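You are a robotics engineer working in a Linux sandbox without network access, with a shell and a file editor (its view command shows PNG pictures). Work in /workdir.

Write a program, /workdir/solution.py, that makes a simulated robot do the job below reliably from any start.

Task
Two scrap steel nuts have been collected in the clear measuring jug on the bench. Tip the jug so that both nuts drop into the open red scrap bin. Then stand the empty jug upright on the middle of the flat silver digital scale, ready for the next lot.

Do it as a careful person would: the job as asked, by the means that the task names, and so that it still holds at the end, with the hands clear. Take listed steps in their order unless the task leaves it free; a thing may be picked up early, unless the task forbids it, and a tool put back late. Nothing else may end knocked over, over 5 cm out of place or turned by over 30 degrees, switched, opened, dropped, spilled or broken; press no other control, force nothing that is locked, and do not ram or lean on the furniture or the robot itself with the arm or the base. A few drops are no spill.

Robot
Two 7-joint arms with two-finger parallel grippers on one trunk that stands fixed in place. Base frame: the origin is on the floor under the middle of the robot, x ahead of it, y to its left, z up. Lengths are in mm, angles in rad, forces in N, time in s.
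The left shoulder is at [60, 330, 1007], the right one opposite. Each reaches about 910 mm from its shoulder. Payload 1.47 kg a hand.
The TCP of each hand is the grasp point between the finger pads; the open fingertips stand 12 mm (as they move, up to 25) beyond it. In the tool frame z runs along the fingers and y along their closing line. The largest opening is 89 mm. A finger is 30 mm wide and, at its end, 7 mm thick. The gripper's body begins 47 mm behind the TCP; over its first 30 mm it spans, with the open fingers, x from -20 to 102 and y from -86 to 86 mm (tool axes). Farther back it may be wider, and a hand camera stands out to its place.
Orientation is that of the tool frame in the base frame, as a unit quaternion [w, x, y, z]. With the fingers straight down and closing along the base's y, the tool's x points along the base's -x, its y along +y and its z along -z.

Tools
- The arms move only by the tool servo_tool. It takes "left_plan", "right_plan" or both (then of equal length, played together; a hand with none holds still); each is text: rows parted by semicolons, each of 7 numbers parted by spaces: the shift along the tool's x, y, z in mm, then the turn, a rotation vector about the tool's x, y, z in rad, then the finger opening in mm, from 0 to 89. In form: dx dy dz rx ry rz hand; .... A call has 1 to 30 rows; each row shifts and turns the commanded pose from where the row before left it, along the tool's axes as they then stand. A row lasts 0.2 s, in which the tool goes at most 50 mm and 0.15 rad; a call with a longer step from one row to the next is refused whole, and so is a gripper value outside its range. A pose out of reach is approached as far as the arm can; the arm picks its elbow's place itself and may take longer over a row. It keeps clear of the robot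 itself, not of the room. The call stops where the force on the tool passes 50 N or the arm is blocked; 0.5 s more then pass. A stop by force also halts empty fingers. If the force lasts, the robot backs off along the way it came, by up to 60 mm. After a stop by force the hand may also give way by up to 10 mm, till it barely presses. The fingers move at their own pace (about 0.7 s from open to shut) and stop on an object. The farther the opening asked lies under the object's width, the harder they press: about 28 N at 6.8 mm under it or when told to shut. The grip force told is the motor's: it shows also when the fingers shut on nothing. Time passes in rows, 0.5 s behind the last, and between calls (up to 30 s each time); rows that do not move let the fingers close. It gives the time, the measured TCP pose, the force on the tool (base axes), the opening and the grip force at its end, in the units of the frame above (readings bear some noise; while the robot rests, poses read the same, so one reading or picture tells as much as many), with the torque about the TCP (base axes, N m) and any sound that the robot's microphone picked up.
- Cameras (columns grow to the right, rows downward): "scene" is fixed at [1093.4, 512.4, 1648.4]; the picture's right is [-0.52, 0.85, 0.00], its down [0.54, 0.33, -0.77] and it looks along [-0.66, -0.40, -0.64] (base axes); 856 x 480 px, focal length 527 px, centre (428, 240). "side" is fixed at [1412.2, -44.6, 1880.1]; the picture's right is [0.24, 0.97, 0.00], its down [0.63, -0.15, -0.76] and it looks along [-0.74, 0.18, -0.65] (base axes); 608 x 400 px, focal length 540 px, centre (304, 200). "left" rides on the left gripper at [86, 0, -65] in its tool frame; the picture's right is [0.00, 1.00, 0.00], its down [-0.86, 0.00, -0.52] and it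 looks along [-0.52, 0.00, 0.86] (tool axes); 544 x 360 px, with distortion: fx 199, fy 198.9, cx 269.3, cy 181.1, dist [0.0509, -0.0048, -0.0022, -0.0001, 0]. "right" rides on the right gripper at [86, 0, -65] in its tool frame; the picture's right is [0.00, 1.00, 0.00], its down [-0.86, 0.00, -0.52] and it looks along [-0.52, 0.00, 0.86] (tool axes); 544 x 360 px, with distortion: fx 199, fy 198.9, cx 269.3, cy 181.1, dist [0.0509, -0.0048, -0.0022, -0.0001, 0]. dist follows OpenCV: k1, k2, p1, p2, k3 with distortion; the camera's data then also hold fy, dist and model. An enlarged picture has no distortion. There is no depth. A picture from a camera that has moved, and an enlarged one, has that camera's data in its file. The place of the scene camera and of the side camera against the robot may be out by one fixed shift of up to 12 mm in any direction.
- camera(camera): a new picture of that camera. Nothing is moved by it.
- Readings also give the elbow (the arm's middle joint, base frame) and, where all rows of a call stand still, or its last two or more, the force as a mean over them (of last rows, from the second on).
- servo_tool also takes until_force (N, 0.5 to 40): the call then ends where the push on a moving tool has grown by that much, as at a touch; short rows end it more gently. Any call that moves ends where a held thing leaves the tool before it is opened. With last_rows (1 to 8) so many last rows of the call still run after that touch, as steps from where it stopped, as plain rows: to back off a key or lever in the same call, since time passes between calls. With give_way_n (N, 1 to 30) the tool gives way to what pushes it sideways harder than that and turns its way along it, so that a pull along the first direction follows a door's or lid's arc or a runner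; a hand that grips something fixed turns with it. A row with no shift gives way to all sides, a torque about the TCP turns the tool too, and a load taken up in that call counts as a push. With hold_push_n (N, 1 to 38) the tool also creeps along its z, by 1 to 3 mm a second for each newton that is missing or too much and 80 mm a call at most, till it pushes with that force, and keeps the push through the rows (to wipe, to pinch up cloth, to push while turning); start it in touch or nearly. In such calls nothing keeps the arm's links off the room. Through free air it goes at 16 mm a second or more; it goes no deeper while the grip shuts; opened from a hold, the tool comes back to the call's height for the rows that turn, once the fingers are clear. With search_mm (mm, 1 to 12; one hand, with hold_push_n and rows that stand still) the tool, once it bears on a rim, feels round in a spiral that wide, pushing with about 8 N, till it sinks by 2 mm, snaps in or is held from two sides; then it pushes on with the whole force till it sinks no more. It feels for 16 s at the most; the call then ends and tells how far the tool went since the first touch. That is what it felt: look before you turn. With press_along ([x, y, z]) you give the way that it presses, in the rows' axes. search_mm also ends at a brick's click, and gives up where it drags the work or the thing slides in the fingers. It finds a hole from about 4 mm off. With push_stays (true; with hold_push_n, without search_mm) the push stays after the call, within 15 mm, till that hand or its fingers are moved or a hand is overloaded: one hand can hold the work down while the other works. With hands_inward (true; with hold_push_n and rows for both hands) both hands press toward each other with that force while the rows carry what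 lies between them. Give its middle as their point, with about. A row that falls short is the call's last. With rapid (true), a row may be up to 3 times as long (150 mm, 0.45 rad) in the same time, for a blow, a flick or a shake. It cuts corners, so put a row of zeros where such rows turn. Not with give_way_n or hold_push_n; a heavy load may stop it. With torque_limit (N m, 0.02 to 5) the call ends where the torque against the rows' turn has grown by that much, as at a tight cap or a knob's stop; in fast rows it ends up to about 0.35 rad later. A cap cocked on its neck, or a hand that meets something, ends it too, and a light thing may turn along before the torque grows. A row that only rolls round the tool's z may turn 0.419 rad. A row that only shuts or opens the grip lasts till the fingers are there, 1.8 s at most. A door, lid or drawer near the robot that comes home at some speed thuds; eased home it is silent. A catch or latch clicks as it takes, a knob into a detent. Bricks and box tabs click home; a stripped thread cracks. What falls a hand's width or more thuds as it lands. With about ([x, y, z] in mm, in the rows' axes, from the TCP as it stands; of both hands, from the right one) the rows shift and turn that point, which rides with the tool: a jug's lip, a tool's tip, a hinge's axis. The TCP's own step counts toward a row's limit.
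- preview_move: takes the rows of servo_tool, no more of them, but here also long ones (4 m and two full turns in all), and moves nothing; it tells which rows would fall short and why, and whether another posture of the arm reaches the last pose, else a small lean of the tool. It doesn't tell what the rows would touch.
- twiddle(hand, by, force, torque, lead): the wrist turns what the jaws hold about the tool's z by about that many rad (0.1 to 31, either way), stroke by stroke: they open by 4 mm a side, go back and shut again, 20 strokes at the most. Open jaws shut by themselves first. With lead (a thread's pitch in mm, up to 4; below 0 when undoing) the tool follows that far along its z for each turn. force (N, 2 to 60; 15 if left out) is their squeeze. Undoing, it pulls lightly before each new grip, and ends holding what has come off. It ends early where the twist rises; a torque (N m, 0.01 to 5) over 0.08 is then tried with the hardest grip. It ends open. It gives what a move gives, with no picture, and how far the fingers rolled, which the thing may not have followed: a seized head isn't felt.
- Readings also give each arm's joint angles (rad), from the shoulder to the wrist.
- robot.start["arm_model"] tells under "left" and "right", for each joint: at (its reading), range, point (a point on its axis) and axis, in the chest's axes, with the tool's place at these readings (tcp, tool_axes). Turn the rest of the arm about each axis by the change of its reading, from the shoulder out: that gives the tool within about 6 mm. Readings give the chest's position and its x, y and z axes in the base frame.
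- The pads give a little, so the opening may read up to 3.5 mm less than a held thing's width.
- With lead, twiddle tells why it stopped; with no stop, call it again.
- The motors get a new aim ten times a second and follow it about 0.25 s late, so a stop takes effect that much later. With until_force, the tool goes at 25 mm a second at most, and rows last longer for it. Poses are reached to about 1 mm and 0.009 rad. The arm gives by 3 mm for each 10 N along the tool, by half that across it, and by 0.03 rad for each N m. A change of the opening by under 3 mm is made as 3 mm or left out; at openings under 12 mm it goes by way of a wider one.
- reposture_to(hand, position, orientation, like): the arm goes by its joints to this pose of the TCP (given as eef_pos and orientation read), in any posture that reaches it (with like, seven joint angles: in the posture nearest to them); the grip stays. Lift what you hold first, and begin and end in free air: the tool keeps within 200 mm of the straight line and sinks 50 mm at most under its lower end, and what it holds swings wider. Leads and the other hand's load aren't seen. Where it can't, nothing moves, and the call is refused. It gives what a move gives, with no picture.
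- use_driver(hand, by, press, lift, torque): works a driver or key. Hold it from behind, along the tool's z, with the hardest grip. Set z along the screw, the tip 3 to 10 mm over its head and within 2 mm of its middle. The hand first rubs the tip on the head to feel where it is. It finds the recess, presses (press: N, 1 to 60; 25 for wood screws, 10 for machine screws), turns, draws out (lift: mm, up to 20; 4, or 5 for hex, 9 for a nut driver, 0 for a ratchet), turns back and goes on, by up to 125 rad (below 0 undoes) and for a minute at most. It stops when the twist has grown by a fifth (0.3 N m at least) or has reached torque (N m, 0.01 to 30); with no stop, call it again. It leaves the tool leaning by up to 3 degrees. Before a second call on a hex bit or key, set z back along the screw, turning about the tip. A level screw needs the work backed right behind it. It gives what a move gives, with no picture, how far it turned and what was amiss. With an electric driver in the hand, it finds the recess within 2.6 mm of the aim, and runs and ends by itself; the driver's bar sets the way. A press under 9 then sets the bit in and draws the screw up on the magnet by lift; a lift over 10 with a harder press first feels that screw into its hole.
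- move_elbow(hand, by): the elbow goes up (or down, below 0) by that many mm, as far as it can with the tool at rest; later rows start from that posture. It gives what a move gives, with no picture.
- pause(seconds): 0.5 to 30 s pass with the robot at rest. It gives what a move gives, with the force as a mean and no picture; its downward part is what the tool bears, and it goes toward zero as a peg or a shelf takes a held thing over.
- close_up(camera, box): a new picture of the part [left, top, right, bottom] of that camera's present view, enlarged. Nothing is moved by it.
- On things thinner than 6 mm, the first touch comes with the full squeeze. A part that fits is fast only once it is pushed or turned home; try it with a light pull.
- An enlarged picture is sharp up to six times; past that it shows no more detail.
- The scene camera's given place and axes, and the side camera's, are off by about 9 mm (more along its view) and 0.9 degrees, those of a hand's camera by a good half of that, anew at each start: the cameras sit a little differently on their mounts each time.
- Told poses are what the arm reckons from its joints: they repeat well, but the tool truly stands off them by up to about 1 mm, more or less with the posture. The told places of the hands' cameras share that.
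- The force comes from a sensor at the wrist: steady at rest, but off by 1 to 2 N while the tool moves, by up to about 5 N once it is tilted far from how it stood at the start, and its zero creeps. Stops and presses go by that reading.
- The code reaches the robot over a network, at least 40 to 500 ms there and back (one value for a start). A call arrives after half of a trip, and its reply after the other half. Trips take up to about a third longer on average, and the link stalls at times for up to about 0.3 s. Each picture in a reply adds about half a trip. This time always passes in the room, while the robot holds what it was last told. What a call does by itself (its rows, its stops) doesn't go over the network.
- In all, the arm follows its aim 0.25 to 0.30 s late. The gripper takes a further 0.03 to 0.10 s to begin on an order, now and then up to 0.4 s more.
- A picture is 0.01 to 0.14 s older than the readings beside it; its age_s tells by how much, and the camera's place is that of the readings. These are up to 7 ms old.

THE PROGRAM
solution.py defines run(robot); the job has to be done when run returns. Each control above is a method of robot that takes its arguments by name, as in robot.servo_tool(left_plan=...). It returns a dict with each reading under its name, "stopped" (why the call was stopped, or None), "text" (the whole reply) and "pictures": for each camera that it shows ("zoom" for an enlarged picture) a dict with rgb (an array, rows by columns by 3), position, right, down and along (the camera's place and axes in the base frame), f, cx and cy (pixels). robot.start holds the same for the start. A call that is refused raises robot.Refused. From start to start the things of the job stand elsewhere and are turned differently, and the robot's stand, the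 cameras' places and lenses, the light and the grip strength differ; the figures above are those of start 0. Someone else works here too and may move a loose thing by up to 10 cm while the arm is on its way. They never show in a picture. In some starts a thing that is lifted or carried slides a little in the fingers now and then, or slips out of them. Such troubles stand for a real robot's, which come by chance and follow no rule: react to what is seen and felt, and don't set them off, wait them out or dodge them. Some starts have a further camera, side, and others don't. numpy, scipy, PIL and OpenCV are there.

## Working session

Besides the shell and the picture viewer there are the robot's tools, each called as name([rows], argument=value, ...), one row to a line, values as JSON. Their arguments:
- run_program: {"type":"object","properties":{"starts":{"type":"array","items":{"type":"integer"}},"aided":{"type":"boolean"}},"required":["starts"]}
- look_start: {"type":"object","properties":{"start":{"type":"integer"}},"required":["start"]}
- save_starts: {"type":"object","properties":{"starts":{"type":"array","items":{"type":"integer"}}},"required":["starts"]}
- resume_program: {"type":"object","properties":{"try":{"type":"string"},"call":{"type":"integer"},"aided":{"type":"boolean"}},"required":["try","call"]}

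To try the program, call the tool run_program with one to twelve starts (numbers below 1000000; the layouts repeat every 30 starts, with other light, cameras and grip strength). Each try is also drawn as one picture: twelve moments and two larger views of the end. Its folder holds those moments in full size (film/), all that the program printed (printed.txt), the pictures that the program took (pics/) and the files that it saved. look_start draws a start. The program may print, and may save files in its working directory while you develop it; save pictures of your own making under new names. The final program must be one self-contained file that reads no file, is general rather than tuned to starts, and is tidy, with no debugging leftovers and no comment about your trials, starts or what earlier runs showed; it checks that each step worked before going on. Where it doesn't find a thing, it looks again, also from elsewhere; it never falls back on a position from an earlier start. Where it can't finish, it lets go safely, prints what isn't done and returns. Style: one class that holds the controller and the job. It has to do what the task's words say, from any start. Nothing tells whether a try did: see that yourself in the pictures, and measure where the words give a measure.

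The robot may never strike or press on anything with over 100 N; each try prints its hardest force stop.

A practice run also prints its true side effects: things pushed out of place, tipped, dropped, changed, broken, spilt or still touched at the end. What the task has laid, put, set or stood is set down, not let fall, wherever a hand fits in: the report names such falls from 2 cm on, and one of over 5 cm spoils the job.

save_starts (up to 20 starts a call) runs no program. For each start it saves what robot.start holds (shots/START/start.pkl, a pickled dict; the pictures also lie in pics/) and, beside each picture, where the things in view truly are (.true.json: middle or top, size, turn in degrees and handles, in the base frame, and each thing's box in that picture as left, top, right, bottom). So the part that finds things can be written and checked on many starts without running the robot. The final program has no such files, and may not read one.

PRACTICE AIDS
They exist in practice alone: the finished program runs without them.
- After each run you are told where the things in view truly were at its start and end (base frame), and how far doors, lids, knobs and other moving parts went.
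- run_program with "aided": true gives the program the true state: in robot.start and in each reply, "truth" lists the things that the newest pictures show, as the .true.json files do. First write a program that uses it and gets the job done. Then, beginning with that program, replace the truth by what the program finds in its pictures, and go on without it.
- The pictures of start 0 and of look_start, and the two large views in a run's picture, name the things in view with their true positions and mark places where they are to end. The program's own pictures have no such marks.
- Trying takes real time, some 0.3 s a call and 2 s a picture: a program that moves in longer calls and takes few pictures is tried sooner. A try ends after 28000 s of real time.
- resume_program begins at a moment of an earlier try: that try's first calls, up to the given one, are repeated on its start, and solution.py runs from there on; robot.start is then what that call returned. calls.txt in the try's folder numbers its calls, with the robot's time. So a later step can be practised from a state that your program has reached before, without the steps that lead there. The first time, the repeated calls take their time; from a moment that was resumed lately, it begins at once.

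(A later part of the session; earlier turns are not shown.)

```bash
cd /workdir; cat dev/clean.py
```

```text
"""Tips two nuts from a measuring jug into a scrap bin, then stands the jug on the middle of a scale.

Lengths are in mm and angles in rad. A place is (x, y, z, yaw) in the base frame; a pose is a 4 x 4 matrix.
Things are found by fitting their outlines to the pictures of the hand cameras.
"""
from itertools import product
from types import SimpleNamespace

import cv2
import numpy as np
from scipy.spatial.transform import Rotation

AHEAD, LEFT, UP = np.eye(3)


# Geometry

def turn(axis, angle):
    """Rotation matrix (or matrices) about a unit axis."""
    return Rotation.from_rotvec(np.multiply.outer(angle, axis)).as_matrix()


def wrap(angle):
    return (angle + np.pi) % (2 * np.pi) - np.pi


def bearing(vector):
    return np.arctan2(vector[1], vector[0])


def pose(position=0.0, rotation=np.eye(3)):
    """Pose (or poses) from positions and rotation matrices."""
    matrix = np.tile(np.eye(4), np.broadcast_shapes(np.shape(position)[:-1], rotation.shape[:-2]) + (1, 1))
    matrix[..., :3, :3], matrix[..., :3, 3] = rotation, position
    return matrix


def standing(place):
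    """Pose (or poses) of an upright thing."""
    return pose(place[..., :3], turn(UP, place[..., 3]))


def tool_pose(position, yaw, pitch):
    """Pose of a hand with its camera on top, pointing along yaw and down by pitch."""
    return pose(position, turn(UP, yaw) @ turn(LEFT, pitch) @ np.column_stack([UP, -LEFT, AHEAD]))


def at_height(frame, z):
    return pose((z - frame[2, 3]) * UP) @ frame


def carry(frame, points):
    """Points of a frame (or frames) in the base frame."""
    return points @ np.swapaxes(frame[..., :3, :3], -1, -2) + frame[..., None, :3, 3]


def distance(place, other):
    """Distance as seen from above."""
    return np.hypot(*(place - other)[:2])


def gap(points, place, half_size):
    """Distances, as seen from above, from points to the rectangle that a thing covers."""
    local = carry(np.linalg.inv(standing(place)), points)[..., :2]
    return np.linalg.norm(np.maximum(np.abs(local) - half_size, 0), axis=-1)


def grid(*axes):
    return np.stack(np.meshgrid(*axes, indexing="ij"), axis=-1).reshape(-1, len(axes))


def trace(*lines, spacing):
    """Evenly spaced points along polylines, with their tangents."""
    points, tangents = [], []
    for line in map(np.asarray, lines):
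        length = np.r_[0, np.cumsum(np.linalg.norm(np.diff(line, axis=0), axis=1))]
        count = max(1, round(length[-1] / spacing))
        at = (np.arange(count) + 0.5) * length[-1] / count
        before, after = (np.column_stack([np.interp(at + d, length, c) for c in line.T]) for d in (-0.5, 0.5))
        points.append((before + after) / 2)
        tangents.append(after - before)
    return np.vstack(points), np.vstack(tangents)


ROUND = np.linspace(-np.pi, np.pi, 145)


def ring(radius, z):
    return np.column_stack([radius * np.cos(ROUND), radius * np.sin(ROUND), np.full(len(ROUND), z)])


# The things. A shape is a list of (kind of contrast, weight, traced curves) in the thing's own frame.

BENCH_Z = 850.0
PAN_Z = BENCH_Z + 18.0
BENCH_AREA = ((350, 950), (-650, 650))

# The jug: origin at the middle of its foot, x from the handle to the spout.
JUG_HEIGHT, RIM_RADIUS, FOOT_RADIUS = 144.0, 58.8, 50.0
HANDLE_POINT = np.array([-95.5, 0.0, 97.0])
HANDLE_LEAN, HANDLE_WIDTHS = np.radians(-3), (6.0, 17.0)
HANDLE_EDGES = [[(-60, y, 126), (-84, y, 126), (-92, y, 122), (-95, y, 112), (-95, y, 35)] for y in (-10.5, 10.5)]
RIM = ring(RIM_RADIUS + 11.3 * np.exp(-(ROUND / 0.297) ** 2), JUG_HEIGHT)
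SPOUT = RIM[len(RIM) // 2]
JUG_HULL = np.vstack([RIM, ring(FOOT_RADIUS, 0)])
JUG = [("line", 1.0, trace(RIM, spacing=4)), ("edge", 0.25, trace(*HANDLE_EDGES, spacing=7)),
       ("edge", 0.25, trace(ring(47, 4), spacing=9))]
PLAIN_RIM = [("line", 1.0, trace(ring(RIM_RADIUS, JUG_HEIGHT), spacing=4))]

# The scale: origin at the middle of its pan, x away from the display.
SCALE_HALF = np.array([110.0, 85.0])
SCALE_MIDDLE = np.array([-18.0, 0.0, 0.0])
SCALE_OUTLINE = np.array([(-110, -70, 0), (-95, -85, 0), (95, -85, 0), (110, -70, 0), (110, 70, 0),
                          (95, 85, 0), (-95, 85, 0), (-110, 70, 0), (-110, -70, 0)])
DISPLAY = [(-119, -31, 0), (-93, -31, 0), (-93, 31, 0), (-119, 31, 0), (-119, -31, 0)]
TARE_BUTTON = ring(9.5, 0)[::-1] + [-104, -55, 0]
SCALE = [("bright", 1.0, trace(SCALE_OUTLINE + SCALE_MIDDLE, spacing=8)), ("green", 0.15, trace(DISPLAY, spacing=5)),
         ("bright", 0.2, trace(TARE_BUTTON, spacing=3))]

# The bin: origin at the middle of its floor, x toward its low front.
BIN_HALF, BIN_HEIGHT = np.array([117.0, 73.0]), 125.0
BIN_OUTLINE = np.array([(-117, -73, 0), (117, -73, 0), (117, 73, 0), (-117, 73, 0), (-117, -73, 0)])
BIN_FLOOR = BIN_OUTLINE * [0.96, 0.94, 1]
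BIN = [("red", 1.0, trace([(112, -73, 125), (-117, -73, 125), (-117, 73, 125), (112, 73, 125)],
                          [(115, -70, 62), (115, 70, 62)], BIN_FLOOR,
                          *zip(BIN_FLOOR[:4], BIN_OUTLINE + BIN_HEIGHT * UP), spacing=10))]

NUTS, NUT_SIZE, NUT_WEIGHT = 2, 27.0, 0.38

SHAPES = {"jug": JUG, "bin": BIN, "scale": SCALE}
# A thing counts as seen from its least score on where it is expected, and from its sure score on anywhere.
LEAST_SCORE = {"jug": 0.45, "bin": 0.15, "scale": 0.4}
SURE_SCORE = {"jug": 0.6, "bin": 0.19, "scale": 0.45}
GRAIN = {"line": 0.03, "edge": 0.04, "bright": 0.12, "green": 0.04, "red": 0.2}
FLOOR_CELL = 1.5
MOUNT_STIFFNESS = np.array([[0.3], [0.3], [0.15]])  # a camera is likelier to be off along the tool than across it


# Vision

def make_view(picture, shift):
    """A picture's geometry, with the camera shifted, and the images in which contrast is measured."""
    r, g, b = cv2.split(cv2.GaussianBlur(picture["rgb"].astype(np.float32), (0, 0), 0.7))
    return SimpleNamespace(
        origin=picture["position"] + shift,
        axes=np.column_stack([picture["right"], picture["down"], picture["along"]]),
        focal=np.array([picture["f"], picture.get("fy", picture["f"])]),
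        centre=np.array([picture["cx"], picture["cy"]]), dist=picture.get("dist", np.zeros(5)),
        size=np.array(r.shape[::-1]), grey=np.log((r + g + b) / 3 + 20),
        red=np.clip((r - np.maximum(g, b)) / (r + 20), 0, None), green=(2 * g - r - b) / (g + 20))


def project(view, points):
    """Pixels and depths of points in the base frame."""
    local = (points - view.origin) @ view.axes
    depth = np.maximum(local[..., 2], 1.0)
    x, y = (np.clip(local[..., i] / depth, -2, 2) for i in (0, 1))
    k1, k2, p1, p2, k3 = view.dist
    r2 = x * x + y * y
    radial = 1 + r2 * (k1 + r2 * (k2 + r2 * k3))
    bent = np.stack([x * radial + 2 * p1 * x * y + p2 * (r2 + 2 * x * x),
                     y * radial + 2 * p2 * x * y + p1 * (r2 + 2 * y * y)], axis=-1)
    return view.centre + view.focal * bent, depth


def sample(image, pixels):
    return cv2.remap(image, pixels.astype(np.float32), None, cv2.INTER_LINEAR, borderMode=cv2.BORDER_REPLICATE)


def shown(view, pixels):
    return np.all((pixels > 2) & (pixels < view.size - 3), axis=-1)


def evidence(view, shape, poses, slack):
    """How well the picture bears out the shape at each pose, give or take slack (mm).

    A point of a curve counts for as much as the picture changes more across the curve than along it.
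    """
    total = 0.0
    for kind, weight, (points, tangents) in shape:
        pixels, depth = project(view, carry(poses, points))
        along = project(view, carry(poses, points + tangents))[0] - pixels
        width, least = (2.2, 2.0) if kind == "line" else (max(slack, 1.0), 1.3)
        reach = np.maximum(width * view.focal[0] / depth, least)
        along *= (reach / (np.linalg.norm(along, axis=-1) + 1e-9))[..., None]
        across = along[..., ::-1] * [1, -1]
        image = {"red": view.red, "green": view.green}.get(kind, view.grey)
        inner, outer, ahead, behind = (sample(image, pixels + d) for d in (across, -across, along, -along))
        if kind == "line":
            middle = sample(image, pixels)
            change, clutter = middle - (inner + outer) / 2, np.abs(middle - (ahead + behind) / 2)
            change = np.maximum(change, -0.6 * change)
        else:
            change, clutter = inner - outer, np.abs(ahead - behind)
            change = np.maximum(change, 0) if kind in ("bright", "green") else np.abs(change)
        total += weight * np.mean((change - clutter) / (change + clutter + GRAIN[kind]) * shown(view, pixels), axis=1)
    return total


def fit(view, shape, guess, steps, rounds, span=2):
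    """Place and score of a shape after a shrinking grid search around a guess."""
    offsets = grid(*[np.arange(-span, span + 1) * step if step else [0] for step in steps])
    for level in range(rounds):
        tried = guess + offsets / 2 ** level
        scores = evidence(view, shape, standing(tried), steps[0] / 2 ** level)
        guess = tried[np.argmax(scores)]
    return guess, scores.max()


def best(fits):
    return max(fits, key=lambda found: found[1])


def peaks(image, count, apart):
    """(row, column) of the highest places in an image."""
    image, found = image.copy(), []
    for _ in range(count):
        row, column = np.unravel_index(np.argmax(image), image.shape)
        found.append((row, column))
        cv2.circle(image, (int(column), int(row)), apart, -1e9, -1)
    return found


def top_view(view, image, z, area, margin, cell):
    """The level z as seen from above, with a margin of cells; what of it is shown; the inner cells' points."""
    xs, ys = (np.arange(low - margin * cell, high + margin * cell, cell) for low, high in area)
    ground = np.stack(np.broadcast_arrays(xs[None], ys[:, None], z), axis=-1)
    pixels = project(view, ground)[0]
    return sample(image, pixels), shown(view, pixels), ground[margin:-margin, margin:-margin]


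def likely_patches(view, image, z, outline):
    """Places on the bench where a level patch with that outline stands out in the image."""
    cell, margin = 4.0, 40
    top, _, ground = top_view(view, image, z, BENCH_AREA, margin, cell)
    yaws, matches = np.arange(0, np.pi, np.pi / 24), []
    for yaw in yaws:
        stamp = np.zeros((2 * margin + 1, 2 * margin + 1), np.float32)
        cv2.fillPoly(stamp, [np.int32(np.round((outline @ turn(UP, yaw).T)[:, :2] / cell + margin))], 1)
        matches.append(cv2.matchTemplate(top, stamp - cv2.GaussianBlur(stamp, (0, 0), 4), cv2.TM_CCORR))
    which = np.argmax(matches, axis=0)
    return [np.r_[ground[at], yaws[which[at]] + flip]
            for at in peaks(np.max(matches, axis=0), 4, 6) for flip in (0, np.pi)]


def likely_rims(view, z, area, count):
    """Places where the picture's edges run round a ring of the size of the jug's rim."""
    cell, margin = 1.5, 46
    top, visible, ground = top_view(view, view.grey, z + JUG_HEIGHT, area, margin, cell)
    dy, dx = np.gradient(top)
    xx, yy, xy = (cv2.GaussianBlur(d, (0, 0), 1.3) for d in (dx * dx, dy * dy, dx * dy))
    v, u = np.mgrid[-margin:margin + 1, -margin:margin + 1].astype(np.float32) * cell
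    band, angle = np.exp(-((np.hypot(u, v) - RIM_RADIUS) / 2.5) ** 2), np.arctan2(v, u)
    match = sum(cv2.matchTemplate(visible * part / (xx + yy + 1e-4), band * wave(2 * angle), cv2.TM_CCORR)
                for part, wave in ((xx - yy, np.cos), (2 * xy, np.sin)))
    return [np.r_[ground[at][:2], z, 0.0] for at in peaks(match, count, 12)]


def fit_jug(view, guess):
    """The standing jug from a rough place of its rim, however it is turned."""
    guess, _ = fit(view, PLAIN_RIM, guess, (1.5, 1.5, 3, 0), rounds=2, span=6)
    guess, _ = fit(view, JUG, guess, (0, 0, 0, np.pi / 72), rounds=1, span=72)
    return fit(view, JUG, guess, (1, 1, 2, 0.04), rounds=3)


def search(view, thing):
    """Places anywhere on the bench where a thing may be, the likeliest first."""
    if thing == "jug":
        fits = [fit_jug(view, guess) for guess in likely_rims(view, BENCH_Z, BENCH_AREA, 8)]
    elif thing == "scale":
        fits = [fit(view, SCALE, guess - np.r_[turn(UP, guess[3]) @ SCALE_MIDDLE, 0], (4, 4, 0, 0.04), rounds=4)
                for guess in likely_patches(view, view.grey, PAN_Z, SCALE_OUTLINE)]
    else:
        fits = [fit(view, BIN, guess - [0, 0, 85, 0], (14, 14, 0, 0.14), rounds=5)
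                for guess in likely_patches(view, view.red, BENCH_Z + 85, BIN_OUTLINE)]
    return [place for place, _ in sorted(fits, key=lambda found: -found[1])]


def follow(view, thing, place, reach):
    """A thing's place and score, within reach (mm) of where it was."""
    if thing == "jug":
        area = [(middle - reach, middle + reach) for middle in place[:2]]
        return best(fit_jug(view, guess) for guess in [place, *likely_rims(view, place[2], area, 4)])
    shifts = np.arange(-reach, reach + 1, 8)
    tried = place + grid(shifts, shifts, [0], np.arange(-8, 9) * 0.07)
    likely = np.argsort(-evidence(view, SHAPES[thing], standing(tried), 8))[:6]
    return best(fit(view, SHAPES[thing], tried[i], (4, 4, 0, 0.035), rounds=3) for i in likely)


def frame_box(view, thing, place):
    """The part of the picture, in its own proportions, that shows a thing with some room around it."""
    pixels = project(view, carry(standing(place), np.vstack([points for _, _, (points, _) in SHAPES[thing]])))[0]
    size = view.size * np.clip(np.max(1.4 * np.ptp(pixels, axis=0) / view.size), 0.2, 1.0)
    corner = np.clip((pixels.min(axis=0) + pixels.max(axis=0) - size) / 2, 0, view.size - size)
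    return np.r_[corner, corner + size].astype(int).tolist()


def camera_shift(sightings, level):
    """The shift of a hand camera on its mount that best reconciles its sightings of a thing standing at a level,
    and by how much they still disagree. A sighting is the place as seen and the tool's rotation."""
    terms = np.vstack([np.c_[rotation, -AHEAD, -LEFT] for _, rotation in sightings] + [np.eye(3, 5) * MOUNT_STIFFNESS])
    errors = np.concatenate([level * UP - place for place, _ in sightings] + [np.zeros(3)])
    solution = np.linalg.lstsq(terms, errors, rcond=None)[0]
    return solution[:3], np.linalg.norm(terms @ solution - errors)


def floor_view(view, image, place, half_size):
    """The floor of a vessel as seen from above, and the coordinates of its cells in the vessel's frame."""
    u, v = np.meshgrid(*(np.arange(-half, half, FLOOR_CELL) for half in half_size))
    floor = carry(standing(place), np.stack([u, v, np.full_like(u, 10)], axis=-1))
    return sample(image, project(view, floor)[0]), u, v


def jug_is_empty(view, place):
    """Whether the floor of a jug on the bright pan is free of dark spots."""
    grey, u, v = floor_view(view, view.grey, place, (RIM_RADIUS, RIM_RADIUS))
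    dark = cv2.morphologyEx(cv2.GaussianBlur(grey, (0, 0), 1.5), cv2.MORPH_BLACKHAT, np.ones((15, 15)))
    return dark[np.hypot(u, v) < FOOT_RADIUS - NUT_SIZE / 2].max() < 0.22


def count_nuts(view, place):
    """How many nuts lie in the bin, by the small spots on its floor that are less red than their surroundings."""
< truncated lines 323-470 >
...ing = self.robot.servo_tool(**plan, **options)
            self.check_grip()
            if self.reading["stopped"]:
                return self.reading["stopped"]
        return None

    def check_grip(self):
        if self.held is not None and self.read("width") < HANDLE_WIDTHS[0]:
            self.held = None
            raise RuntimeError("the jug slipped out of the fingers")

    def move(self, *poses, step=32.0, swing=0.1):
        """Moves through the poses and checks that the hand got to the last."""
        stopped = self.servo(self.rows(poses, step, swing))
        if stopped:
            raise RuntimeError(f"the arm was {stopped}")
        miss = np.linalg.inv(self.tool()) @ poses[-1]
        if np.linalg.norm(miss[:3, 3]) > 15 or Rotation.from_matrix(miss[:3, :3]).magnitude() > 0.12:
            raise RuntimeError("the arm could not reach its goal")

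    def carry_over(self, place, z=CARRY_Z):
        self.rise(z)
        self.move(at_height(self.holding(standing(place)), z))

    def holding(self, jug):
        """The hand's pose that gives the held jug a pose."""
        return jug @ np.linalg.inv(self.held)

    def set_fingers(self, opening):
        self.opening = opening
        self.servo([f"0 0 0 0 0 0 {opening}"])

    def rise(self, z, step=32.0):
        if self.tool()[2, 3] < z - 25:
            self.move(at_height(self.tool(), z), step=step)

    def back_away(self):
        """Opens the fingers, draws them out of the handle and rises above the jug."""
        self.held = None
        self.set_fingers(NARROW)
        self.move(self.tool() @ pose([0, 0, -STANDOFF]), step=10)
        self.hooked = False
        self.rise(CLEAR_Z)

    def lower(self, place, height):
        """Lowers the jug to a height over a place, or until the hand feels a touch; tells whether it felt one."""
        goal = pose(height * UP) @ self.holding(standing(place))
        return bool(self.servo(self.rows([goal], 4.5, 0.1), until_force=4))

    def set_down(self, place):
        """Lowers the jug from above a place until the hand feels it stand there, and lets go of it."""
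        touched = self.lower(place, -20)
        if not touched or np.linalg.norm((self.tool() @ self.held)[:3, 3] - place[:3]) > 22:
            raise RuntimeError("the jug did not come to stand")
        self.places["jug"] = place
        self.back_away()

    def let_go(self):
        """Gets the hand empty and clear of all things after a failed step; tells whether it is."""
        for attempt in range(3):
            try:
                if self.held is not None:
                    place = self.place_on_scale() if attempt % 2 else self.places["jug"]
                    self.carry_over(place, CLEAR_Z)
                    self.set_down(place)
                elif self.hooked:
                    self.back_away()
                self.rise(CLEAR_Z)
                return True
            except (RuntimeError, self.robot.Refused) as trouble:
                print(f"Trouble while letting go: {trouble}")
        return False

    def weigh(self):
        """The load on the hand, in N."""
        self.reading = self.robot.pause(seconds=1.0)
        return -self.read("wrist_force")[2]

    # Looking

    def look(self, hand=None, box=None):
        hand = hand or self.hand
        reply = self.robot.close_up(camera=hand, box=box) if box else self.robot.camera(camera=hand)
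        shift = self.tool(hand)[:3, :3] @ self.camera_shift[hand]
        return make_view(reply["pictures"]["zoom" if box else hand], shift)

    def look_closer(self, view, thing, guesses, hand=None):
        """Place and score of a thing in an enlarged part of the view, from guesses that lie close together."""
        zoom = self.look(hand, frame_box(view, thing, guesses[0]))
        return best(follow(zoom, thing, guess, 24) for guess in guesses)

    def find_again(self, view, thing, hand=None):
        """Place and score of a thing, which may have been moved a little."""
        return self.look_closer(view, thing, [follow(view, thing, self.places[thing], 128)[0]], hand)

    def overlook(self, thing, back=145):
        """The view from above a thing, with the hand so far back from it."""
        facing = np.r_[self.places[thing][:3], self.heading(self.places[thing])]
        self.travel(standing(facing) @ tool_pose([-back, 0, 320], 0.0, np.radians(45)))
        if self.opening != OPEN:
            self.set_fingers(OPEN)
        return self.look()

    def measure(self, view, thing):
        """Notes where a thing stands and returns its place as it was seen."""
        place, score = self.find_again(view, thing)
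        if score < LEAST_SCORE[thing]:
            del self.places[thing]
            raise RuntimeError(f"the {thing} is not to be seen where it was")
        self.places[thing] = place
        if thing == "jug":
            sight_line = place[:3] + JUG_HEIGHT * UP - view.origin
            self.places[thing] = place + np.r_[sight_line * (self.level_under(place) - place[2]) / sight_line[2], 0]
        return place

    def level_under(self, place):
        """The height of what a jug at that place stands on."""
        middle = carry(standing(self.places["scale"]), SCALE_MIDDLE)[0]
        on_scale = gap(place[None, :3], np.r_[middle, self.places["scale"][3]], SCALE_HALF)[0] == 0
        return PAN_Z if on_scale else BENCH_Z

    def sighting(self, place):
        """A place just seen, as it appears without the camera's shift, and the tool's rotation."""
        rotation = self.tool()[:3, :3]
        return place[:3] - rotation @ self.camera_shift[self.hand], rotation

    def calibrate(self, sightings):
        """Works out how the camera sits on its mount from sightings of the jug from above and from the side,
        and corrects the places of the jug and the scale; tells whether the sightings agree."""
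        shift, mismatch = camera_shift(sightings, self.places["jug"][2])
        if mismatch > 10:
            return False
        place, rotation = sightings[-1]
        self.places["jug"][:2] = (place + rotation @ shift)[:2]
        self.places["scale"][:2] += self.scale_seen_with[:2] @ (shift - self.camera_shift[self.hand])
        self.camera_shift[self.hand] = shift
        return True

    def was_moved(self, thing):
        """Looks with the free hand whether a thing has been moved, and notes where to."""
        view = self.look(self.free_hand)
        place, score = self.find_again(view, thing, self.free_hand)
        moved = distance(place, self.places[thing]) > 25 and score > LEAST_SCORE[thing]
        if moved:
            self.places[thing] = place
        return moved

    # The steps

    def survey(self):
        """Finds the three things, from one lookout after another, and chooses the hand for the job."""
        self.places, self.calibrated = {}, False
        for lookout in LOOKOUTS:
            for hand in sorted(SIDES, key=lambda hand: SIDES[hand] * self.tool(hand)[1, 3]):
                try:
                    self.go_to_station(hand, lookout)
                except RuntimeError:
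                    continue
                self.search_with(hand)
            if len(self.places) == len(SHAPES):
                break
        else:
            raise RuntimeError("could not find the " + " or the ".join(SHAPES.keys() - self.places.keys()))
        self.hand, self.side = min(((hand, side) for hand in SIDES for side in (1, -1)), key=self.awkwardness)
        self.free_hand, = SIDES.keys() - {self.hand}
        self.go_to_station(self.free_hand, WATCH)
        self.measure(self.overlook("scale"), "scale")
        self.scale_seen_with = self.tool()[:3, :3]

    def search_with(self, hand):
        """Looks for the things not yet found, and takes a closer look at the likeliest places of each."""
        view = self.look(hand)
        for thing in [thing for thing in SHAPES if thing not in self.places]:
            guesses = search(view, thing)
            for guess in guesses[:3]:
                alike = [other for other in guesses if distance(other, guess) < 50]
                place, score = self.look_closer(view, thing, alike, hand)
                if score > SURE_SCORE[thing]:
                    self.places[thing] = place
                    break

    def grip(self, side, skew=0.0):
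        """The pose in which the fingers lie round the handle."""
        handle = standing(self.places["jug"]) @ pose(HANDLE_POINT, turn(LEFT, HANDLE_LEAN))
        return handle @ tool_pose(0.0, -side * (np.pi / 2 - skew), 0.0)

    def strain(self, tool, hand=None):
        """A cost that grows as a level hand in that pose nears the bin or the ends of its arm's reach."""
        hand_line = carry(tool, np.outer(np.linspace(-300, -50, 11), UP))
        crowding = HAND_ROOM - gap(hand_line, self.places["bin"], BIN_HALF).min()
        reach = distance(carry(tool, WRIST * [1, SIDES[hand or self.hand], 1])[0], self.shoulder(hand))
        return 0.05 * max(crowding, 0) + 0.1 * max(WRIST_REACH[0] - reach, reach - WRIST_REACH[1], 0)

    def awkwardness(self, choice):
        """The cost of taking the jug with a hand from a side; a hand is most at ease on its own side."""
        hand, side = choice
        grip = self.grip(side, SKEW)
        farthest = max(distance(place[:3], self.shoulder(hand)) for place in self.places.values())
        return (abs(side * self.bend(grip, hand) - np.radians(60)) + self.strain(grip, hand)
                + 0.003 * farthest + 0.02 * max(farthest - 850, 0) + (side != SIDES[hand]))

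    def before_handle(self, back, height=0.0):
        return pose(height * UP) @ self.grip(self.side, SKEW) @ pose([0, 0, -back])

    def approach_handle(self):
        """Brings the fingers before the handle, looking on the way; tells whether the jug stayed where it was."""
        sightings = [self.sighting(self.measure(self.overlook("jug"), "jug"))]
        top = at_height(self.before_handle(STANDOFF), CLEAR_Z)
        self.travel(top, self.working_posture(top))
        self.opening = WIDE
        for height in (110, 0):
            self.move(self.before_handle(STANDOFF, height))
            place, score = follow(self.look(), "jug", self.places["jug"], 120)
            sightings.append(self.sighting(place))
            near = distance(place, self.places["jug"]) < 15
            if score < LEAST_SCORE["jug"] or not (near if self.calibrated else self.calibrate(sightings)):
                self.rise(CLEAR_Z)
                return False
        self.calibrated = True
        return True

    def take_jug(self):
        """Takes the jug by its handle and lifts it above the bin's walls."""
        self.placed = self.on_scale = False
        if not any(self.approach_handle() for _ in range(3)):
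            raise RuntimeError("the jug did not stay where it was seen")
        self.hooked = True
        self.move(self.before_handle(48), self.before_handle(8), step=12)
        self.set_fingers(NARROW)
        self.move(self.grip(self.side), swing=0.06)
        self.set_fingers(0)
        if not HANDLE_WIDTHS[0] < self.read("width") < HANDLE_WIDTHS[1]:
            raise RuntimeError("the fingers did not shut on the handle")
        self.held = pose([0, 0, CREEP]) @ np.linalg.inv(self.grip(self.side)) @ standing(self.places["jug"])
        self.rise(CARRY_Z, step=14)
        self.swing_elbow_out()

    def tipped(self, angle):
        """The hand's pose with the jug tipped by the angle, its spout over the bin and all of it above the walls."""
        bin_place = self.places["bin"]
        swivel, tip = turn(UP, self.heading(bin_place) + self.side * np.radians(65)), turn(LEFT, angle)
        position = carry(standing(bin_place), -15 * AHEAD)[0] - swivel @ (25 * AHEAD + tip @ SPOUT)
        position[2] = np.interp(angle, [0, np.pi / 2], [UPRIGHT_Z, POUR_Z]) - (JUG_HULL @ tip[2]).min()
        return self.holding(pose(position, swivel @ tip))

    def tip(self, start, end, swing=0.1):
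        self.move(*map(self.tipped, np.linspace(start, end, int(abs(end - start) / 0.19) + 2)), swing=swing)

    def aim_at_bin(self, angle):
        """Holds the jug, tipped by the angle, over the bin where that now stands."""
        for _ in range(3):
            self.move(self.tipped(angle))
            if not self.was_moved("bin"):
                return
        raise RuntimeError("the bin did not stay where it was seen")

    def empty_jug(self):
        """Tips the jug over the bin, and once more and further if it has not got lighter."""
        self.was_moved("bin")
        self.aim_at_bin(0.0)
        full = self.weigh()
        for angle in FULL_TIPS:
            self.tip(0.0, BRINK)
            self.aim_at_bin(BRINK)
            self.tip(BRINK, angle, swing=0.04)
            self.tip(angle, 0.0)
            if full - self.weigh() > NUTS * NUT_WEIGHT / 2:
                break
        self.emptied = True

    def place_on_scale(self):
        """The jug's place on the middle of the scale, turned so that the hand is at ease and clear of the bin."""
        scale = self.places["scale"]
        easiest = self.heading(scale) + self.side * np.radians(80)

        def cost(yaw):
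            return abs(yaw - easiest) + self.strain(self.holding(standing(np.r_[scale[:3], yaw])))

        return np.r_[scale[:3], min(easiest + np.linspace(-0.8, 0.8, 65), key=cost)]

    def aim_at_scale(self):
        """Brings the jug to just above the pan, looking on the way; tells whether the scale stayed where it was."""
        self.carry_over(self.place_on_scale())
        if self.was_moved("scale"):
            return False
        self.lower(self.place_on_scale(), 25)
        return not self.was_moved("scale")

    def stand_jug_on_scale(self):
        """Sets the jug down on the middle of the pan, with the hand clear of the bin where that now stands."""
        self.was_moved("bin")
        if not any(self.aim_at_scale() for _ in range(3)):
            raise RuntimeError("the scale did not stay where it was seen")
        self.set_down(self.place_on_scale())
        self.placed = True

    def check_result(self):
        """Sees from above whether the jug stands on the middle of the scale and both nuts lie in the bin."""
        jug_view = self.overlook("jug")
        self.measure(jug_view, "scale")
        self.measure(jug_view, "jug")
        off = distance(self.places["jug"], self.places["scale"])
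        self.placed = self.on_scale = off <= CENTRED
        if not self.on_scale:
            raise RuntimeError(f"the jug stands {off:.0f} mm off the middle of the scale")
        bin_view = self.overlook("bin", back=45)
        self.measure(bin_view, "bin")
        self.nuts_in_bin = count_nuts(bin_view, self.places["bin"]) >= NUTS
        if not self.nuts_in_bin and not jug_is_empty(jug_view, self.places["jug"]):
            self.emptied = False
            raise RuntimeError("there is still a nut in the jug")


def run(robot):
    JugJob(robot).run()
```

```bash
cd /workdir; sed -n 320,475p dev/clean.py; cat dev/tail.py; cat dev/l.sh; cat dev/arm.py
```

```text
def count_nuts(view, place):
    """How many nuts lie in the bin, by the small spots on its floor that are less red than their surroundings."""
    red, u, v = floor_view(view, view.red, place, BIN_HALF + 18)
    dull = np.minimum(*(cv2.morphologyEx(red, cv2.MORPH_BLACKHAT, np.ones(bar)) for bar in ((1, 41), (41, 1))))
    count, labels = cv2.connectedComponents(np.uint8((dull > 0.09) | (red < 0.2)))
    nuts = 0
    for label in range(1, count):
        spot = np.column_stack([u[labels == label], v[labels == label]])
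        if len(spot) * FLOOR_CELL ** 2 > 50 and np.all(np.abs(spot) < BIN_HALF + 12):
            nuts += 2 if max(cv2.minAreaRect(spot.astype(np.float32))[1]) > 1.4 * NUT_SIZE else 1
    return nuts


# The job

SIDES = {"left": 1, "right": -1}
SHOULDER = np.array([60.0, 330.0, 1007.0])
WRIST = np.array([0.0, 76.0, -246.0])  # of the left arm with its elbow out, in the tool frame
WRIST_REACH = (300.0, 630.0)
# Stations of the left hand as (x, y, z, yaw, pitch); the right hand's are their mirror images.
LOOKOUTS = [(400, 200, 1250, 0.0, 0.66), (440, 330, 1330, -0.4, 0.85), (380, 380, 1260, 0.1, 0.66)]
WATCH = (320, 420, 1330, -0.6, 0.5)  # from here the free hand keeps the bin and the scale in view
# Joint angles that choose a posture; those with the elbow up or out are for a level hand straight ahead of
# its shoulder. An elbow that is up leans outward, so that it can later swing out to that side.
LOOKING = np.array([0.52, -0.88, 0.05, 2.32, -0.5, 0.95, 0.7])
ELBOW_UP = np.array([-0.8, 0.6, 0.8, 1.8, 1.3, 1.6, -2.0])
ELBOW_OUT = np.array([-0.8, 1.1, 1.6, 1.8, 0.4, -0.9, -1.6])
ELBOW_OUT_Z = 1085.0

# The hand comes from beside the jug and puts one finger between the handle and the wall. It goes in askew
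# and with its fingers wide, then squares up with them narrow, which keeps its knuckles off the wall.
SKEW = np.radians(15)
OPEN, WIDE, NARROW = 89.0, 34.0, 19.0
STANDOFF = 75.0
CREEP = 3.0  # the shutting fingers take the handle along by this much
HAND_ROOM = 115.0  # between the hand's axis and the bin
UPRIGHT_Z, POUR_Z = BENCH_Z + BIN_HEIGHT + 45.0, BENCH_Z + BIN_HEIGHT + 22.0  # of the jug's lowest point
CARRY_Z = UPRIGHT_Z + HANDLE_POINT[2]  # of the hand
CLEAR_Z = BENCH_Z + 330.0  # of the hand, where the arm may change its posture
BRINK = np.radians(80)  # tipped this far, the jug still holds the nuts
FULL_TIPS = np.radians([120, 135])
CENTRED = 10.0  # how far the jug may stand from the middle of the pan
ATTEMPTS = 4


class JugJob:
    """The controller and the job. A step that fails raises RuntimeError; what is left to do is then tried anew."""

    def __init__(self, robot):
        self.robot, self.reading = robot, robot.start
        self.hand, self.free_hand = SIDES
        self.side = 1  # 1 where the hand comes from the jug's left, -1 from its right
        self.opening = OPEN
        self.camera_shift = {hand: np.zeros(3) for hand in SIDES}  # in the tool's axes
        self.calibrated = False
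        self.scale_seen_with = np.eye(3)  # the tool's rotation when the scale was measured
        self.places = {}
        self.hooked = False  # whether a finger may be inside the handle
        self.held = None  # the jug's pose in the tool frame while it is in the hand
        self.emptied = self.placed = False  # what has been done
        self.nuts_in_bin = self.on_scale = False  # what has been seen to hold

    def run(self):
        for _ in range(ATTEMPTS):
            try:
                if len(self.places) < len(SHAPES):
                    self.survey()
                if not (self.emptied and self.placed):
                    self.take_jug()
                    if not self.emptied:
                        self.empty_jug()
                    self.stand_jug_on_scale()
                self.check_result()
                break
            except (RuntimeError, self.robot.Refused) as trouble:
                print(f"Trouble: {trouble}")
                if not self.let_go():
                    break
        print("Both nuts lie in the bin." if self.nuts_in_bin else "Not done: the nuts were not both seen in the bin.")
        print("The jug stands on the scale." if self.on_scale else "Not done: the jug is not centred on the scale.")

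    # Moving

    def read(self, name, hand=None):
        return self.reading[f"{hand or self.hand}_{name}"]

    def tool(self, hand=None):
        w, x, y, z = self.read("orientation", hand)
        return pose(np.array(self.read("eef_pos", hand)), Rotation.from_quat([x, y, z, w]).as_matrix())

    def shoulder(self, hand=None):
        return SHOULDER * [1, SIDES[hand or self.hand], 1]

    def heading(self, place, hand=None):
        """The direction from the hand's shoulder to a place."""
        return bearing(place[:3] - self.shoulder(hand))

    def bend(self, tool, hand=None):
        """How far a level hand points to the right of the line of its arm."""
        return wrap(self.heading(tool[:3, 3], hand) - bearing(tool[:3, 2]))

    def travel(self, goal, posture=None, hand=None):
        """Takes an empty hand through free air to a pose, or a little above it if there is no way there.

        The arm takes the given posture if it can, else the nearest, else any."""
        hand, orientation = hand or self.hand, np.roll(Rotation.from_matrix(goal[:3, :3]).as_quat(), 1).tolist()
        wishes = [] if posture is None else [{"like": posture.tolist()}]
        for wish, lift in product([*wishes, {"like": self.read("joint angles", hand)}, {}], (0, 15, 30)):
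            try:
                self.reading = self.robot.reposture_to(
                    hand=hand, position=(goal[:3, 3] + lift * UP).tolist(), orientation=orientation, **wish)
                return
            except self.robot.Refused as refusal:
                reason = str(refusal)
        raise RuntimeError(f"the {hand} arm cannot travel: {reason}")

    def go_to_station(self, hand, station):
        x, y, z, yaw, pitch = station
        self.travel(tool_pose([x, SIDES[hand] * y, z], SIDES[hand] * yaw, pitch), LOOKING, hand)

    def working_posture(self, tool):
        """Joint angles for a level hand: with the elbow up if it is bent well inward, else with the elbow out."""
        posture = ELBOW_UP if SIDES[self.hand] * self.bend(tool) > np.radians(35) else ELBOW_OUT
        return posture - SIDES[self.hand] * self.heading(tool[:3, 3]) * np.eye(7)[0]

    def swing_elbow_out(self):
        """With the elbow out to the side, the wrist can straighten without meeting a joint's limit."""
        drop = self.read("elbow")[2] - ELBOW_OUT_Z
        if drop > 20:
            self.reading = self.robot.move_elbow(hand=self.hand, by=-drop)
            self.check_grip()

    def rows(self, poses, step, swing):
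        """Rows for servo_tool that lead through the poses."""
        rows, start = [], self.tool()
        for goal in poses:
            change = np.linalg.inv(start) @ goal
            spin = Rotation.from_matrix(change[:3, :3]).as_rotvec()
            count = int(max(np.linalg.norm(change[:3, 3]) / step, np.linalg.norm(spin) / swing)) + 1
            for i in range(count):
                shift = Rotation.from_rotvec(-spin * i / count).apply(change[:3, 3] / count)
                rows.append(" ".join(f"{value:.4f}" for value in (*shift, *spin / count, self.opening)))
            start = goal
        return rows

    def servo(self, rows, **options):
        """Plays the rows and tells why they were stopped, if they were."""
        for first in range(0, len(rows), 30):
            plan = {f"{self.hand}_plan": ";".join(rows[first:first + 30])}
            self.reading = self.robot.servo_tool(**plan, **options)
            self.check_grip()
            if self.reading["stopped"]:
                return self.reading["stopped"]
        return None



# ---- development wrapper ----
import pickle as _pk, time as _tm, sys as _sys
_LOG = open('log.txt', 'w'); _SAVED = []
def _log(*a): print(*a, file=_LOG, flush=True)
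def _r(x, n=1): return np.round(np.asarray(x, float), n).tolist()
def _who():
    f = _sys._getframe(2); names = []
    while f and f.f_code.co_name != 'run':
        if not f.f_code.co_name.startswith(('_', '<')): names.append(f.f_code.co_name)
        f = f.f_back
    return '/'.join(names[::-1])
class _Spy:
    def __init__(s, robot): s.robot = robot; s.start = robot.start; s.Refused = robot.Refused; s.job = None; s.n = 0
    def __getattr__(s, name):
        def _call(**kw):
            who = _who(); s.n += 1
            try: r = getattr(s.robot, name)(**kw)
            except s.Refused as e: _log(s.n, 'REFUSED', who, name, e); raise
            if r['pictures']:
                j = s.job
                _SAVED.append(dict(r, who=who, n=s.n, hand=kw['camera'], tool=j.tool(kw['camera']), held=j.held, places={k: v.copy() for k, v in j.places.items()}, shift=j.camera_shift[kw['camera']].copy()))
                _log(s.n, 'PIC', who, kw)
                for x in r.get('truth') or []:
                    if x['name'] == 'measuring jug' and j.held is not None and 'box' not in kw:
                        m = j.tool() @ j.held; c = carry(m, np.array([[-15, 0, 72.0]]))[0]
                        _log('     = truth minus belief (jug axes)', _r((np.array(x['centre']) - c) @ m[:3, :3]), 'yaw %.0f' % np.degrees(wrap(np.radians(x['yaw'] + 180) - bearing(m[:3, 0]))), 'tilt', x['tilt'])
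            else:
                h = kw.get('hand', s.job.hand)
                _log(s.n, who, 't', r['clock'], (r['stopped'] or '')[:60], r[h + '_eef_pos'], 'F', r[h + '_wrist_force'], 'T', r[h + '_torque'], 'w', r[h + '_width'], r[h + '_grip_force'], 'q', _r(r[h + '_joint angles'], 2), 'e%d,%d' % tuple(r[h + '_elbow'][1:]), r.get('heard') or '')
            return r
        return _call
def _wrap(name, show):
    f = globals()[name]
    def _g(*a, **k):
        r = f(*a, **k); _log('     =', name, show(a, r)); return r
    globals()[name] = _g
_wrap('follow', lambda a, r: '%s %s %.0f sc %.2f' % (a[1], _r(r[0][:3]), np.degrees(wrap(r[0][3])), r[1]))
_wrap('camera_shift', lambda a, r: '%s mis %.1f' % (_r(r[0]), r[1]))
_wrap('count_nuts', lambda a, r: r)
_wrap('jug_is_empty', lambda a, r: r)
_fit0 = fit
def fit(*a, **k):
    r = _fit0(*a, **k)
    if _sys._getframe(1).f_code.co_name == 'take_jug': _log('     = fit grip %s from %s sc %.2f' % (_r(r[0][:3]), _r(a[2][:3]), r[1]))
    return r
def run(robot):
    spy = _Spy(robot); spy.job = job = JugJob(spy)
    try: job.run()
    finally:
        _log('END', {k: _r(v, 2) for k, v in job.places.items()}, 'shift', _r(job.camera_shift[job.hand]))
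        _pk.dump(_SAVED, open('saved.pkl', 'wb'))
#!/usr/bin/env python3
import sys,glob,re
run=sorted(glob.glob('/workdir/runs/*_start'+sys.argv[1]))[-1]; a,b=int(sys.argv[2]),int(sys.argv[3]); n=0
for l in open(run+'/log.txt'):
    m=re.match(r'(\d+) ',l)
    if m: n=int(m[1])
    if not a<=n<=b or ' PIC ' in l: continue
    m=re.match(r'(\d+) (\S+) t (\S+) (.*?)\[(.*?)\] F \[(.*?)\] T \[(.*?)\] w (\S+) \S+ q \[(.*?)\] (.*)',l)
    if not m: print(' ',l.strip().replace(', ',',').replace('.0,',',').replace('minus belief (jug axes) ','')); continue
    who=[w for w in m[2].split('/') if w not in("move","servo","move_jug","travel")][-1]; f=lambda s,p: ' '.join(p%float(x) for x in s.split(','))
    print(m[1],who[:9],m[3],m[4][:48].replace('stopped in row','STOP').replace('(left hand): ',''),f(m[5],'%.0f'),'F',f(m[6],'%.1f') if 'F' in sys.argv else m[6].split(',')[-1].strip(),*(['T',f(m[7],'%.2f')] if 'F' in sys.argv else []),'w',m[8],'q',f(m[9],'%.1f'),m[10])
import sys,pickle; sys.path.insert(0,'/workdir/dev')
from clean import *
from scipy.optimize import least_squares
S=pickle.load(open('/workdir/shots/0/start.pkl','rb'))
def fk(hand,q):
    m=S['arm_model'][hand]; T=pose(np.array([0,0,1007.1])); pts=[]
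    for a,at,p,ax in zip(q,m['at'],m['point'],m['axis']):
        p=np.array(p); ax=np.array(ax)/np.linalg.norm(ax); pts.append(carry(T,p)[0]); T=T@pose(p,turn(ax,a-at))@pose(-p)
    R=np.array(m['tool_axes']); return T@pose(np.array(m['tcp']),R.T if TR else R),np.array(pts)
TR=True
def ik(hand,G,q0,w=0.3):
    lim=np.array(S['arm_model'][hand]['range'])
    def f(q):
        T,p=fk(hand,q); E=np.linalg.inv(G)@T
        return np.r_[E[:3,3],300*Rotation.from_matrix(E[:3,:3]).as_rotvec(),3*q[2]]
    r=least_squares(f,np.clip(q0,lim[:,0]+.01,lim[:,1]-.01),bounds=lim.T); return r.x,np.linalg.norm(r.fun[:6])
if __name__=='__main__':
    from lay import layouts
    LAY=layouts()
    class R: start=S
    for k,hand in((15,'left'),(5,'left'),(17,'left'),(28,'left'),(16,'left'),(6,'right')):
        j=JugJob(R); j.hand=hand; j.places=dict(LAY[k]); G=j.grip(1); j.held=np.linalg.inv(G)@standing(j.places['jug']); H=np.linalg.inv(j.held)
        st=[('top',pose(110*UP)@j.grip(1,SKEW)@pose([0,0,-75])),('grip',G),('t0',j.tipped(0.)@H),('t60',j.tipped(1.)@H),('t135',j.tipped(2.35)@H),('t60',j.tipped(1.)@H),('set',standing(j.place_on_scale())@H)]
        q=np.array([-.5,.3,0,1.3,1.7,1.9,-1.7]); print(k)
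        for n,g in st:
            q,e=ik(hand,g,q); p=fk(hand,q)[1]
            if n!='t60': print('  ',n,q.round(1),'err %.0f'%e,'elbow',p[3].round(),'wrist',p[4].round())
```

View /workdir/runs/029_start156/film.png

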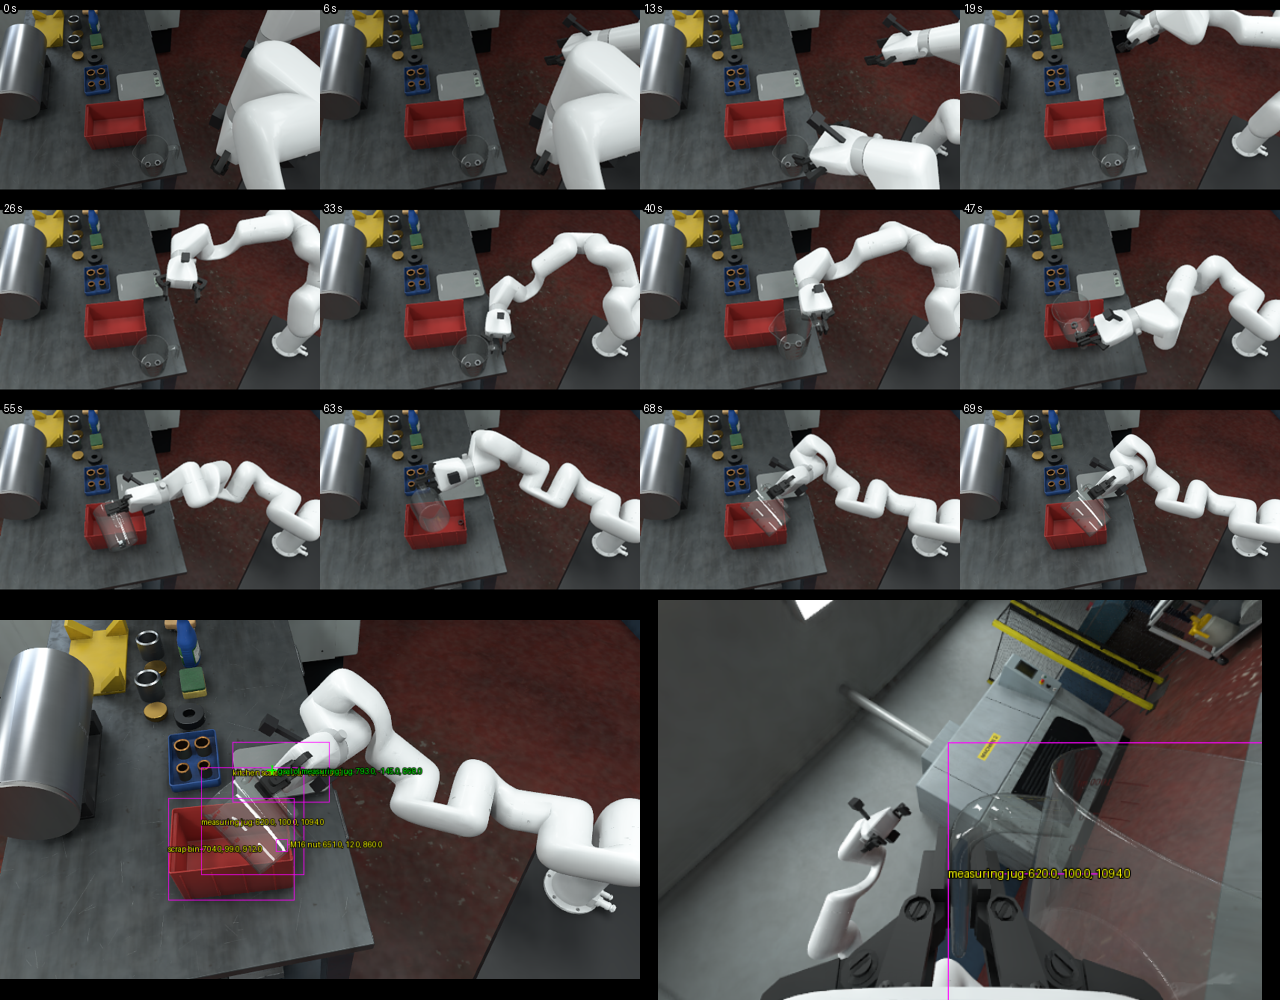

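```bash
cd /workdir; cat dev/clean.py dev/tail.py > solution.py; cat dev/ed.py; cat dev/lay.py; cat dev/e25.py; dev/l.sh 126 14 60
```

```text
s=open('/workdir/dev/clean.py').read()
def rep(a,b):
    global s
    assert s.count(a)==1,(s.count(a),a); s=s.replace(a,b)
def between(a,b,new):
    global s
    assert s.count(a)==1,(s.count(a),a); i=s.index(a); j=s.index(b,i); s=s[:i]+new+s[j:]
def done():
    open('/workdir/dev/clean.py','w').write(s); open('/workdir/solution.py','w').write(s+open('/workdir/dev/tail.py').read())
    compile(s,'x','exec')
import json,glob,numpy as np
rows={}
for f in sorted(glob.glob('/workdir/shots/*/pics/*.true.json'))+sorted(glob.glob('/workdir/shots/*/*.true.json')):
    s=int(f.split('/')[3]); T=json.load(open(f)); T=T if isinstance(T,list) else T.get('things',T)
    for t in T: rows.setdefault(s%30,{}).setdefault(t['name'],t)
def layouts():
    out={}
    for k in sorted(rows):
        r=rows[k]; j=r['measuring jug']; b=r['scrap bin']; s=r['kitchen scale pan']
        jy=np.radians(j['yaw']+180); c=np.array(j['centre'][:2])+15*np.array([np.cos(jy),np.sin(jy)])
        out[k]=dict(jug=np.r_[c,850,(jy+np.pi)%(2*np.pi)-np.pi],bin=np.r_[b['centre'][:2],850,np.radians(b['yaw']-90)],scale=np.r_[s['top'],np.radians(s['yaw']+90)])
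    return out
if __name__=='__main__':
    for k,L in layouts().items(): print(k,' | '.join('%d %d %d'%(v[0],v[1],np.degrees(v[3])) for v in L.values()),end=' ;; ' if k%2==0 else '\n')
from arm import *
from lay import layouts
LAY=layouts()
class R: start=S
def solve(hand,G,q):
    lim=np.array(S['arm_model'][hand]['range'])
    def f(x):
        T,p=fk(hand,x); E=np.linalg.inv(G)@T
        return np.r_[E[:3,3],300*Rotation.from_matrix(E[:3,:3]).as_rotvec(),1.0*(x-q)]
    r=least_squares(f,np.clip(q,lim[:,0]+.01,lim[:,1]-.01),bounds=lim.T,max_nfev=40); return r.x,np.linalg.norm(r.fun[:6])
for k in (9,16):
  for ang in (-45,-22,22,45):
    for mid in ((645,0),(645,120),(700,-60)):
        P={n:np.array(p,float) for n,p in LAY[k].items()}; c=(P['jug'][:3]+P['scale'][:3])/2; c[2]=0; a=np.radians(ang)
        P={n:np.r_[turn(UP,a)@(p[:3]-c)+[*mid,0],p[3]+a] for n,p in P.items()}
        j=JugJob(R); j.places=P; j.hand,j.side=min(((h,s) for h in SIDES for s in (1,-1)),key=j.awkwardness)
        G=j.grip(j.side); j.held=np.linalg.inv(G)@standing(P['jug']); top=at_height(j.before_handle(75),CLEAR_Z)
        q=j.working_posture(top); errs=[]
        sd=j.holding(standing(j.place_on_scale()))
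        for n,g in [('top',top),('low',j.before_handle(75)),('grip',G),('t0',j.tipped(0.)),('t60',j.tipped(1.)),('t120',j.tipped(2.1)),('t60',j.tipped(1.)),('t0',j.tipped(0.)),('set',sd),('back',sd@pose([0,0,-75]))]:
            if n=='t0' and len(errs)==3 and j.side==SIDES[j.hand]: q=ELBOW_OUT-SIDES[j.hand]*j.heading(g[:3,3])*np.eye(7)[0]
            q,e=solve(j.hand,g,q); errs.append((n,e))
        room=lambda t: gap(carry(t,np.outer(np.linspace(-300,-50,11),UP)),P['bin'],BIN_HALF).min()
        print(k,ang,mid,j.hand,j.side,'bend %.0f'%np.degrees(j.bend(G)),'room %.0f %.0f'%(room(j.before_handle(75)),room(sd)),[(n,int(e)) for n,e in errs if e>5])
  = follow jug [490.5,136.8,862.5] 46 sc 0.92
15 approach_ 25.6   467 8 1180 F -0.4 w 89.0 q -0.3 0.4 0.6 1.7 1.3 1.7 -2.0 e-347,1266 
16 approach_ 27.0   467 8 1056 F -0.4 w 33.9 q -0.3 0.5 0.6 1.8 1.2 1.7 -2.2 e-352,1239 
  = follow jug [501.7,128,854.0] 44 sc 0.70
  = camera_shift [-4.1,1.5,13.2] mis 2.4
18 approach_ 29.2   469 6 946 F -0.2 w 33.9 q -0.2 0.7 0.5 1.8 1.1 1.6 -2.4 e-356,1194 
  = follow jug [496.4,139.3,850.0] 46 sc 0.65
  = camera_shift [-4.1,1.9,13.4] mis 2.6
20 take_jug 32.0   435 64 947 F -0.7 w 33.9 q -0.2 0.7 0.6 1.9 1.2 1.4 -2.5 e-335,1204 
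21 set_finge 33.0   435 64 947 F -0.7 w 18.9 q -0.2 0.7 0.6 1.9 1.2 1.4 -2.5 e-335,1204 
22 take_jug 34.6   431 71 947 F -0.5 w 18.9 q -0.1 0.9 0.6 1.6 1.0 1.6 -2.3 e-315,1164 
23 set_finge 35.6   431 71 947 F -0.5 w 9.6 q -0.1 0.9 0.6 1.6 1.0 1.6 -2.3 e-316,1164 
24 rise 38.8   430 70 1118 F -2.7 w 9.6 q -0.1 0.6 0.7 1.5 1.1 1.7 -2.0 e-326,1224 
25 swing_elb 40.5   430 70 1118 F -3.1 w 9.6 q -0.5 1.3 1.6 1.6 0.2 1.3 -1.6 e-424,1081 
26 carry_ove 44.1   712 -95 1116 F -2.1 w 9.6 q -0.9 1.3 1.7 1.9 0.3 -0.0 -1.7 e-517,1092 
  = truth [0.1,-0.2,1.1] yaw -0 tilt 1
  = follow scale [780.5,-143,868.0] 44 sc 0.69
  = follow scale [776.5,-144,868.0] 45 sc 0.57
29 set_down 51.9   712 -96 983 F -2.2 w 9.6 q -0.9 1.6 1.6 2.0 0.2 -0.1 -1.8 e-526,998 
30 set_down 53.8 STOP 7 (right hand): the force on the  712 -96 964 F -0.9 w 9.6 q -0.9 1.6 1.6 2.0 0.1 -0.1 -1.9 e-526,984 
31 set_finge 54.8   712 -96 964 F -0.2 w 18.9 q -0.9 1.6 1.6 2.0 0.1 -0.1 -1.9 e-525,983 
32 back_away 57.0   670 -159 965 F 0.1 w 18.9 q -1.1 1.6 1.5 2.2 0.1 -0.0 -1.8 e-574,987 
33 rise 59.0   672 -159 1180 F 0.2 w 18.9 q -1.2 1.2 1.8 2.0 0.3 0.1 -1.5 e-553,1135 
34 overlook 61.5   652 -181 1188 F -0.1 w 18.9 q -0.7 -0.1 0.9 1.9 0.2 0.6 -0.1 e-294,1301 
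35 set_finge 62.9   652 -181 1188 F 0.0 w 88.3 q -0.8 -0.1 0.9 1.9 0.2 0.6 -0.1 e-293,1302 
  = follow scale [791.5,-142,868.0] 46 sc 0.77
  = follow scale [791.5,-143,868.0] 45 sc 0.76
  = follow jug [795,-145.7,866.5] -35 sc 0.58
  = follow jug [789,-148.2,876.0] -36 sc 0.66
39 overlook 68.1   660 81 1170 F 0.2 w 88.3 q -0.0 0.5 0.8 1.4 -0.6 0.7 0.3 e-294,1254 
  = follow bin [702.6,100,850.0] -139 sc 0.29
  = follow bin [703.6,100,850.0] -139 sc 0.26
  = count_nuts 0
  END {'jug': [792.57,-147.35,868,-0.63],'bin': [703.62,100,850,3.87],'scale': [791.54,-142.98,868,0.79]} shift [-4.1,1.9,13.4]
```

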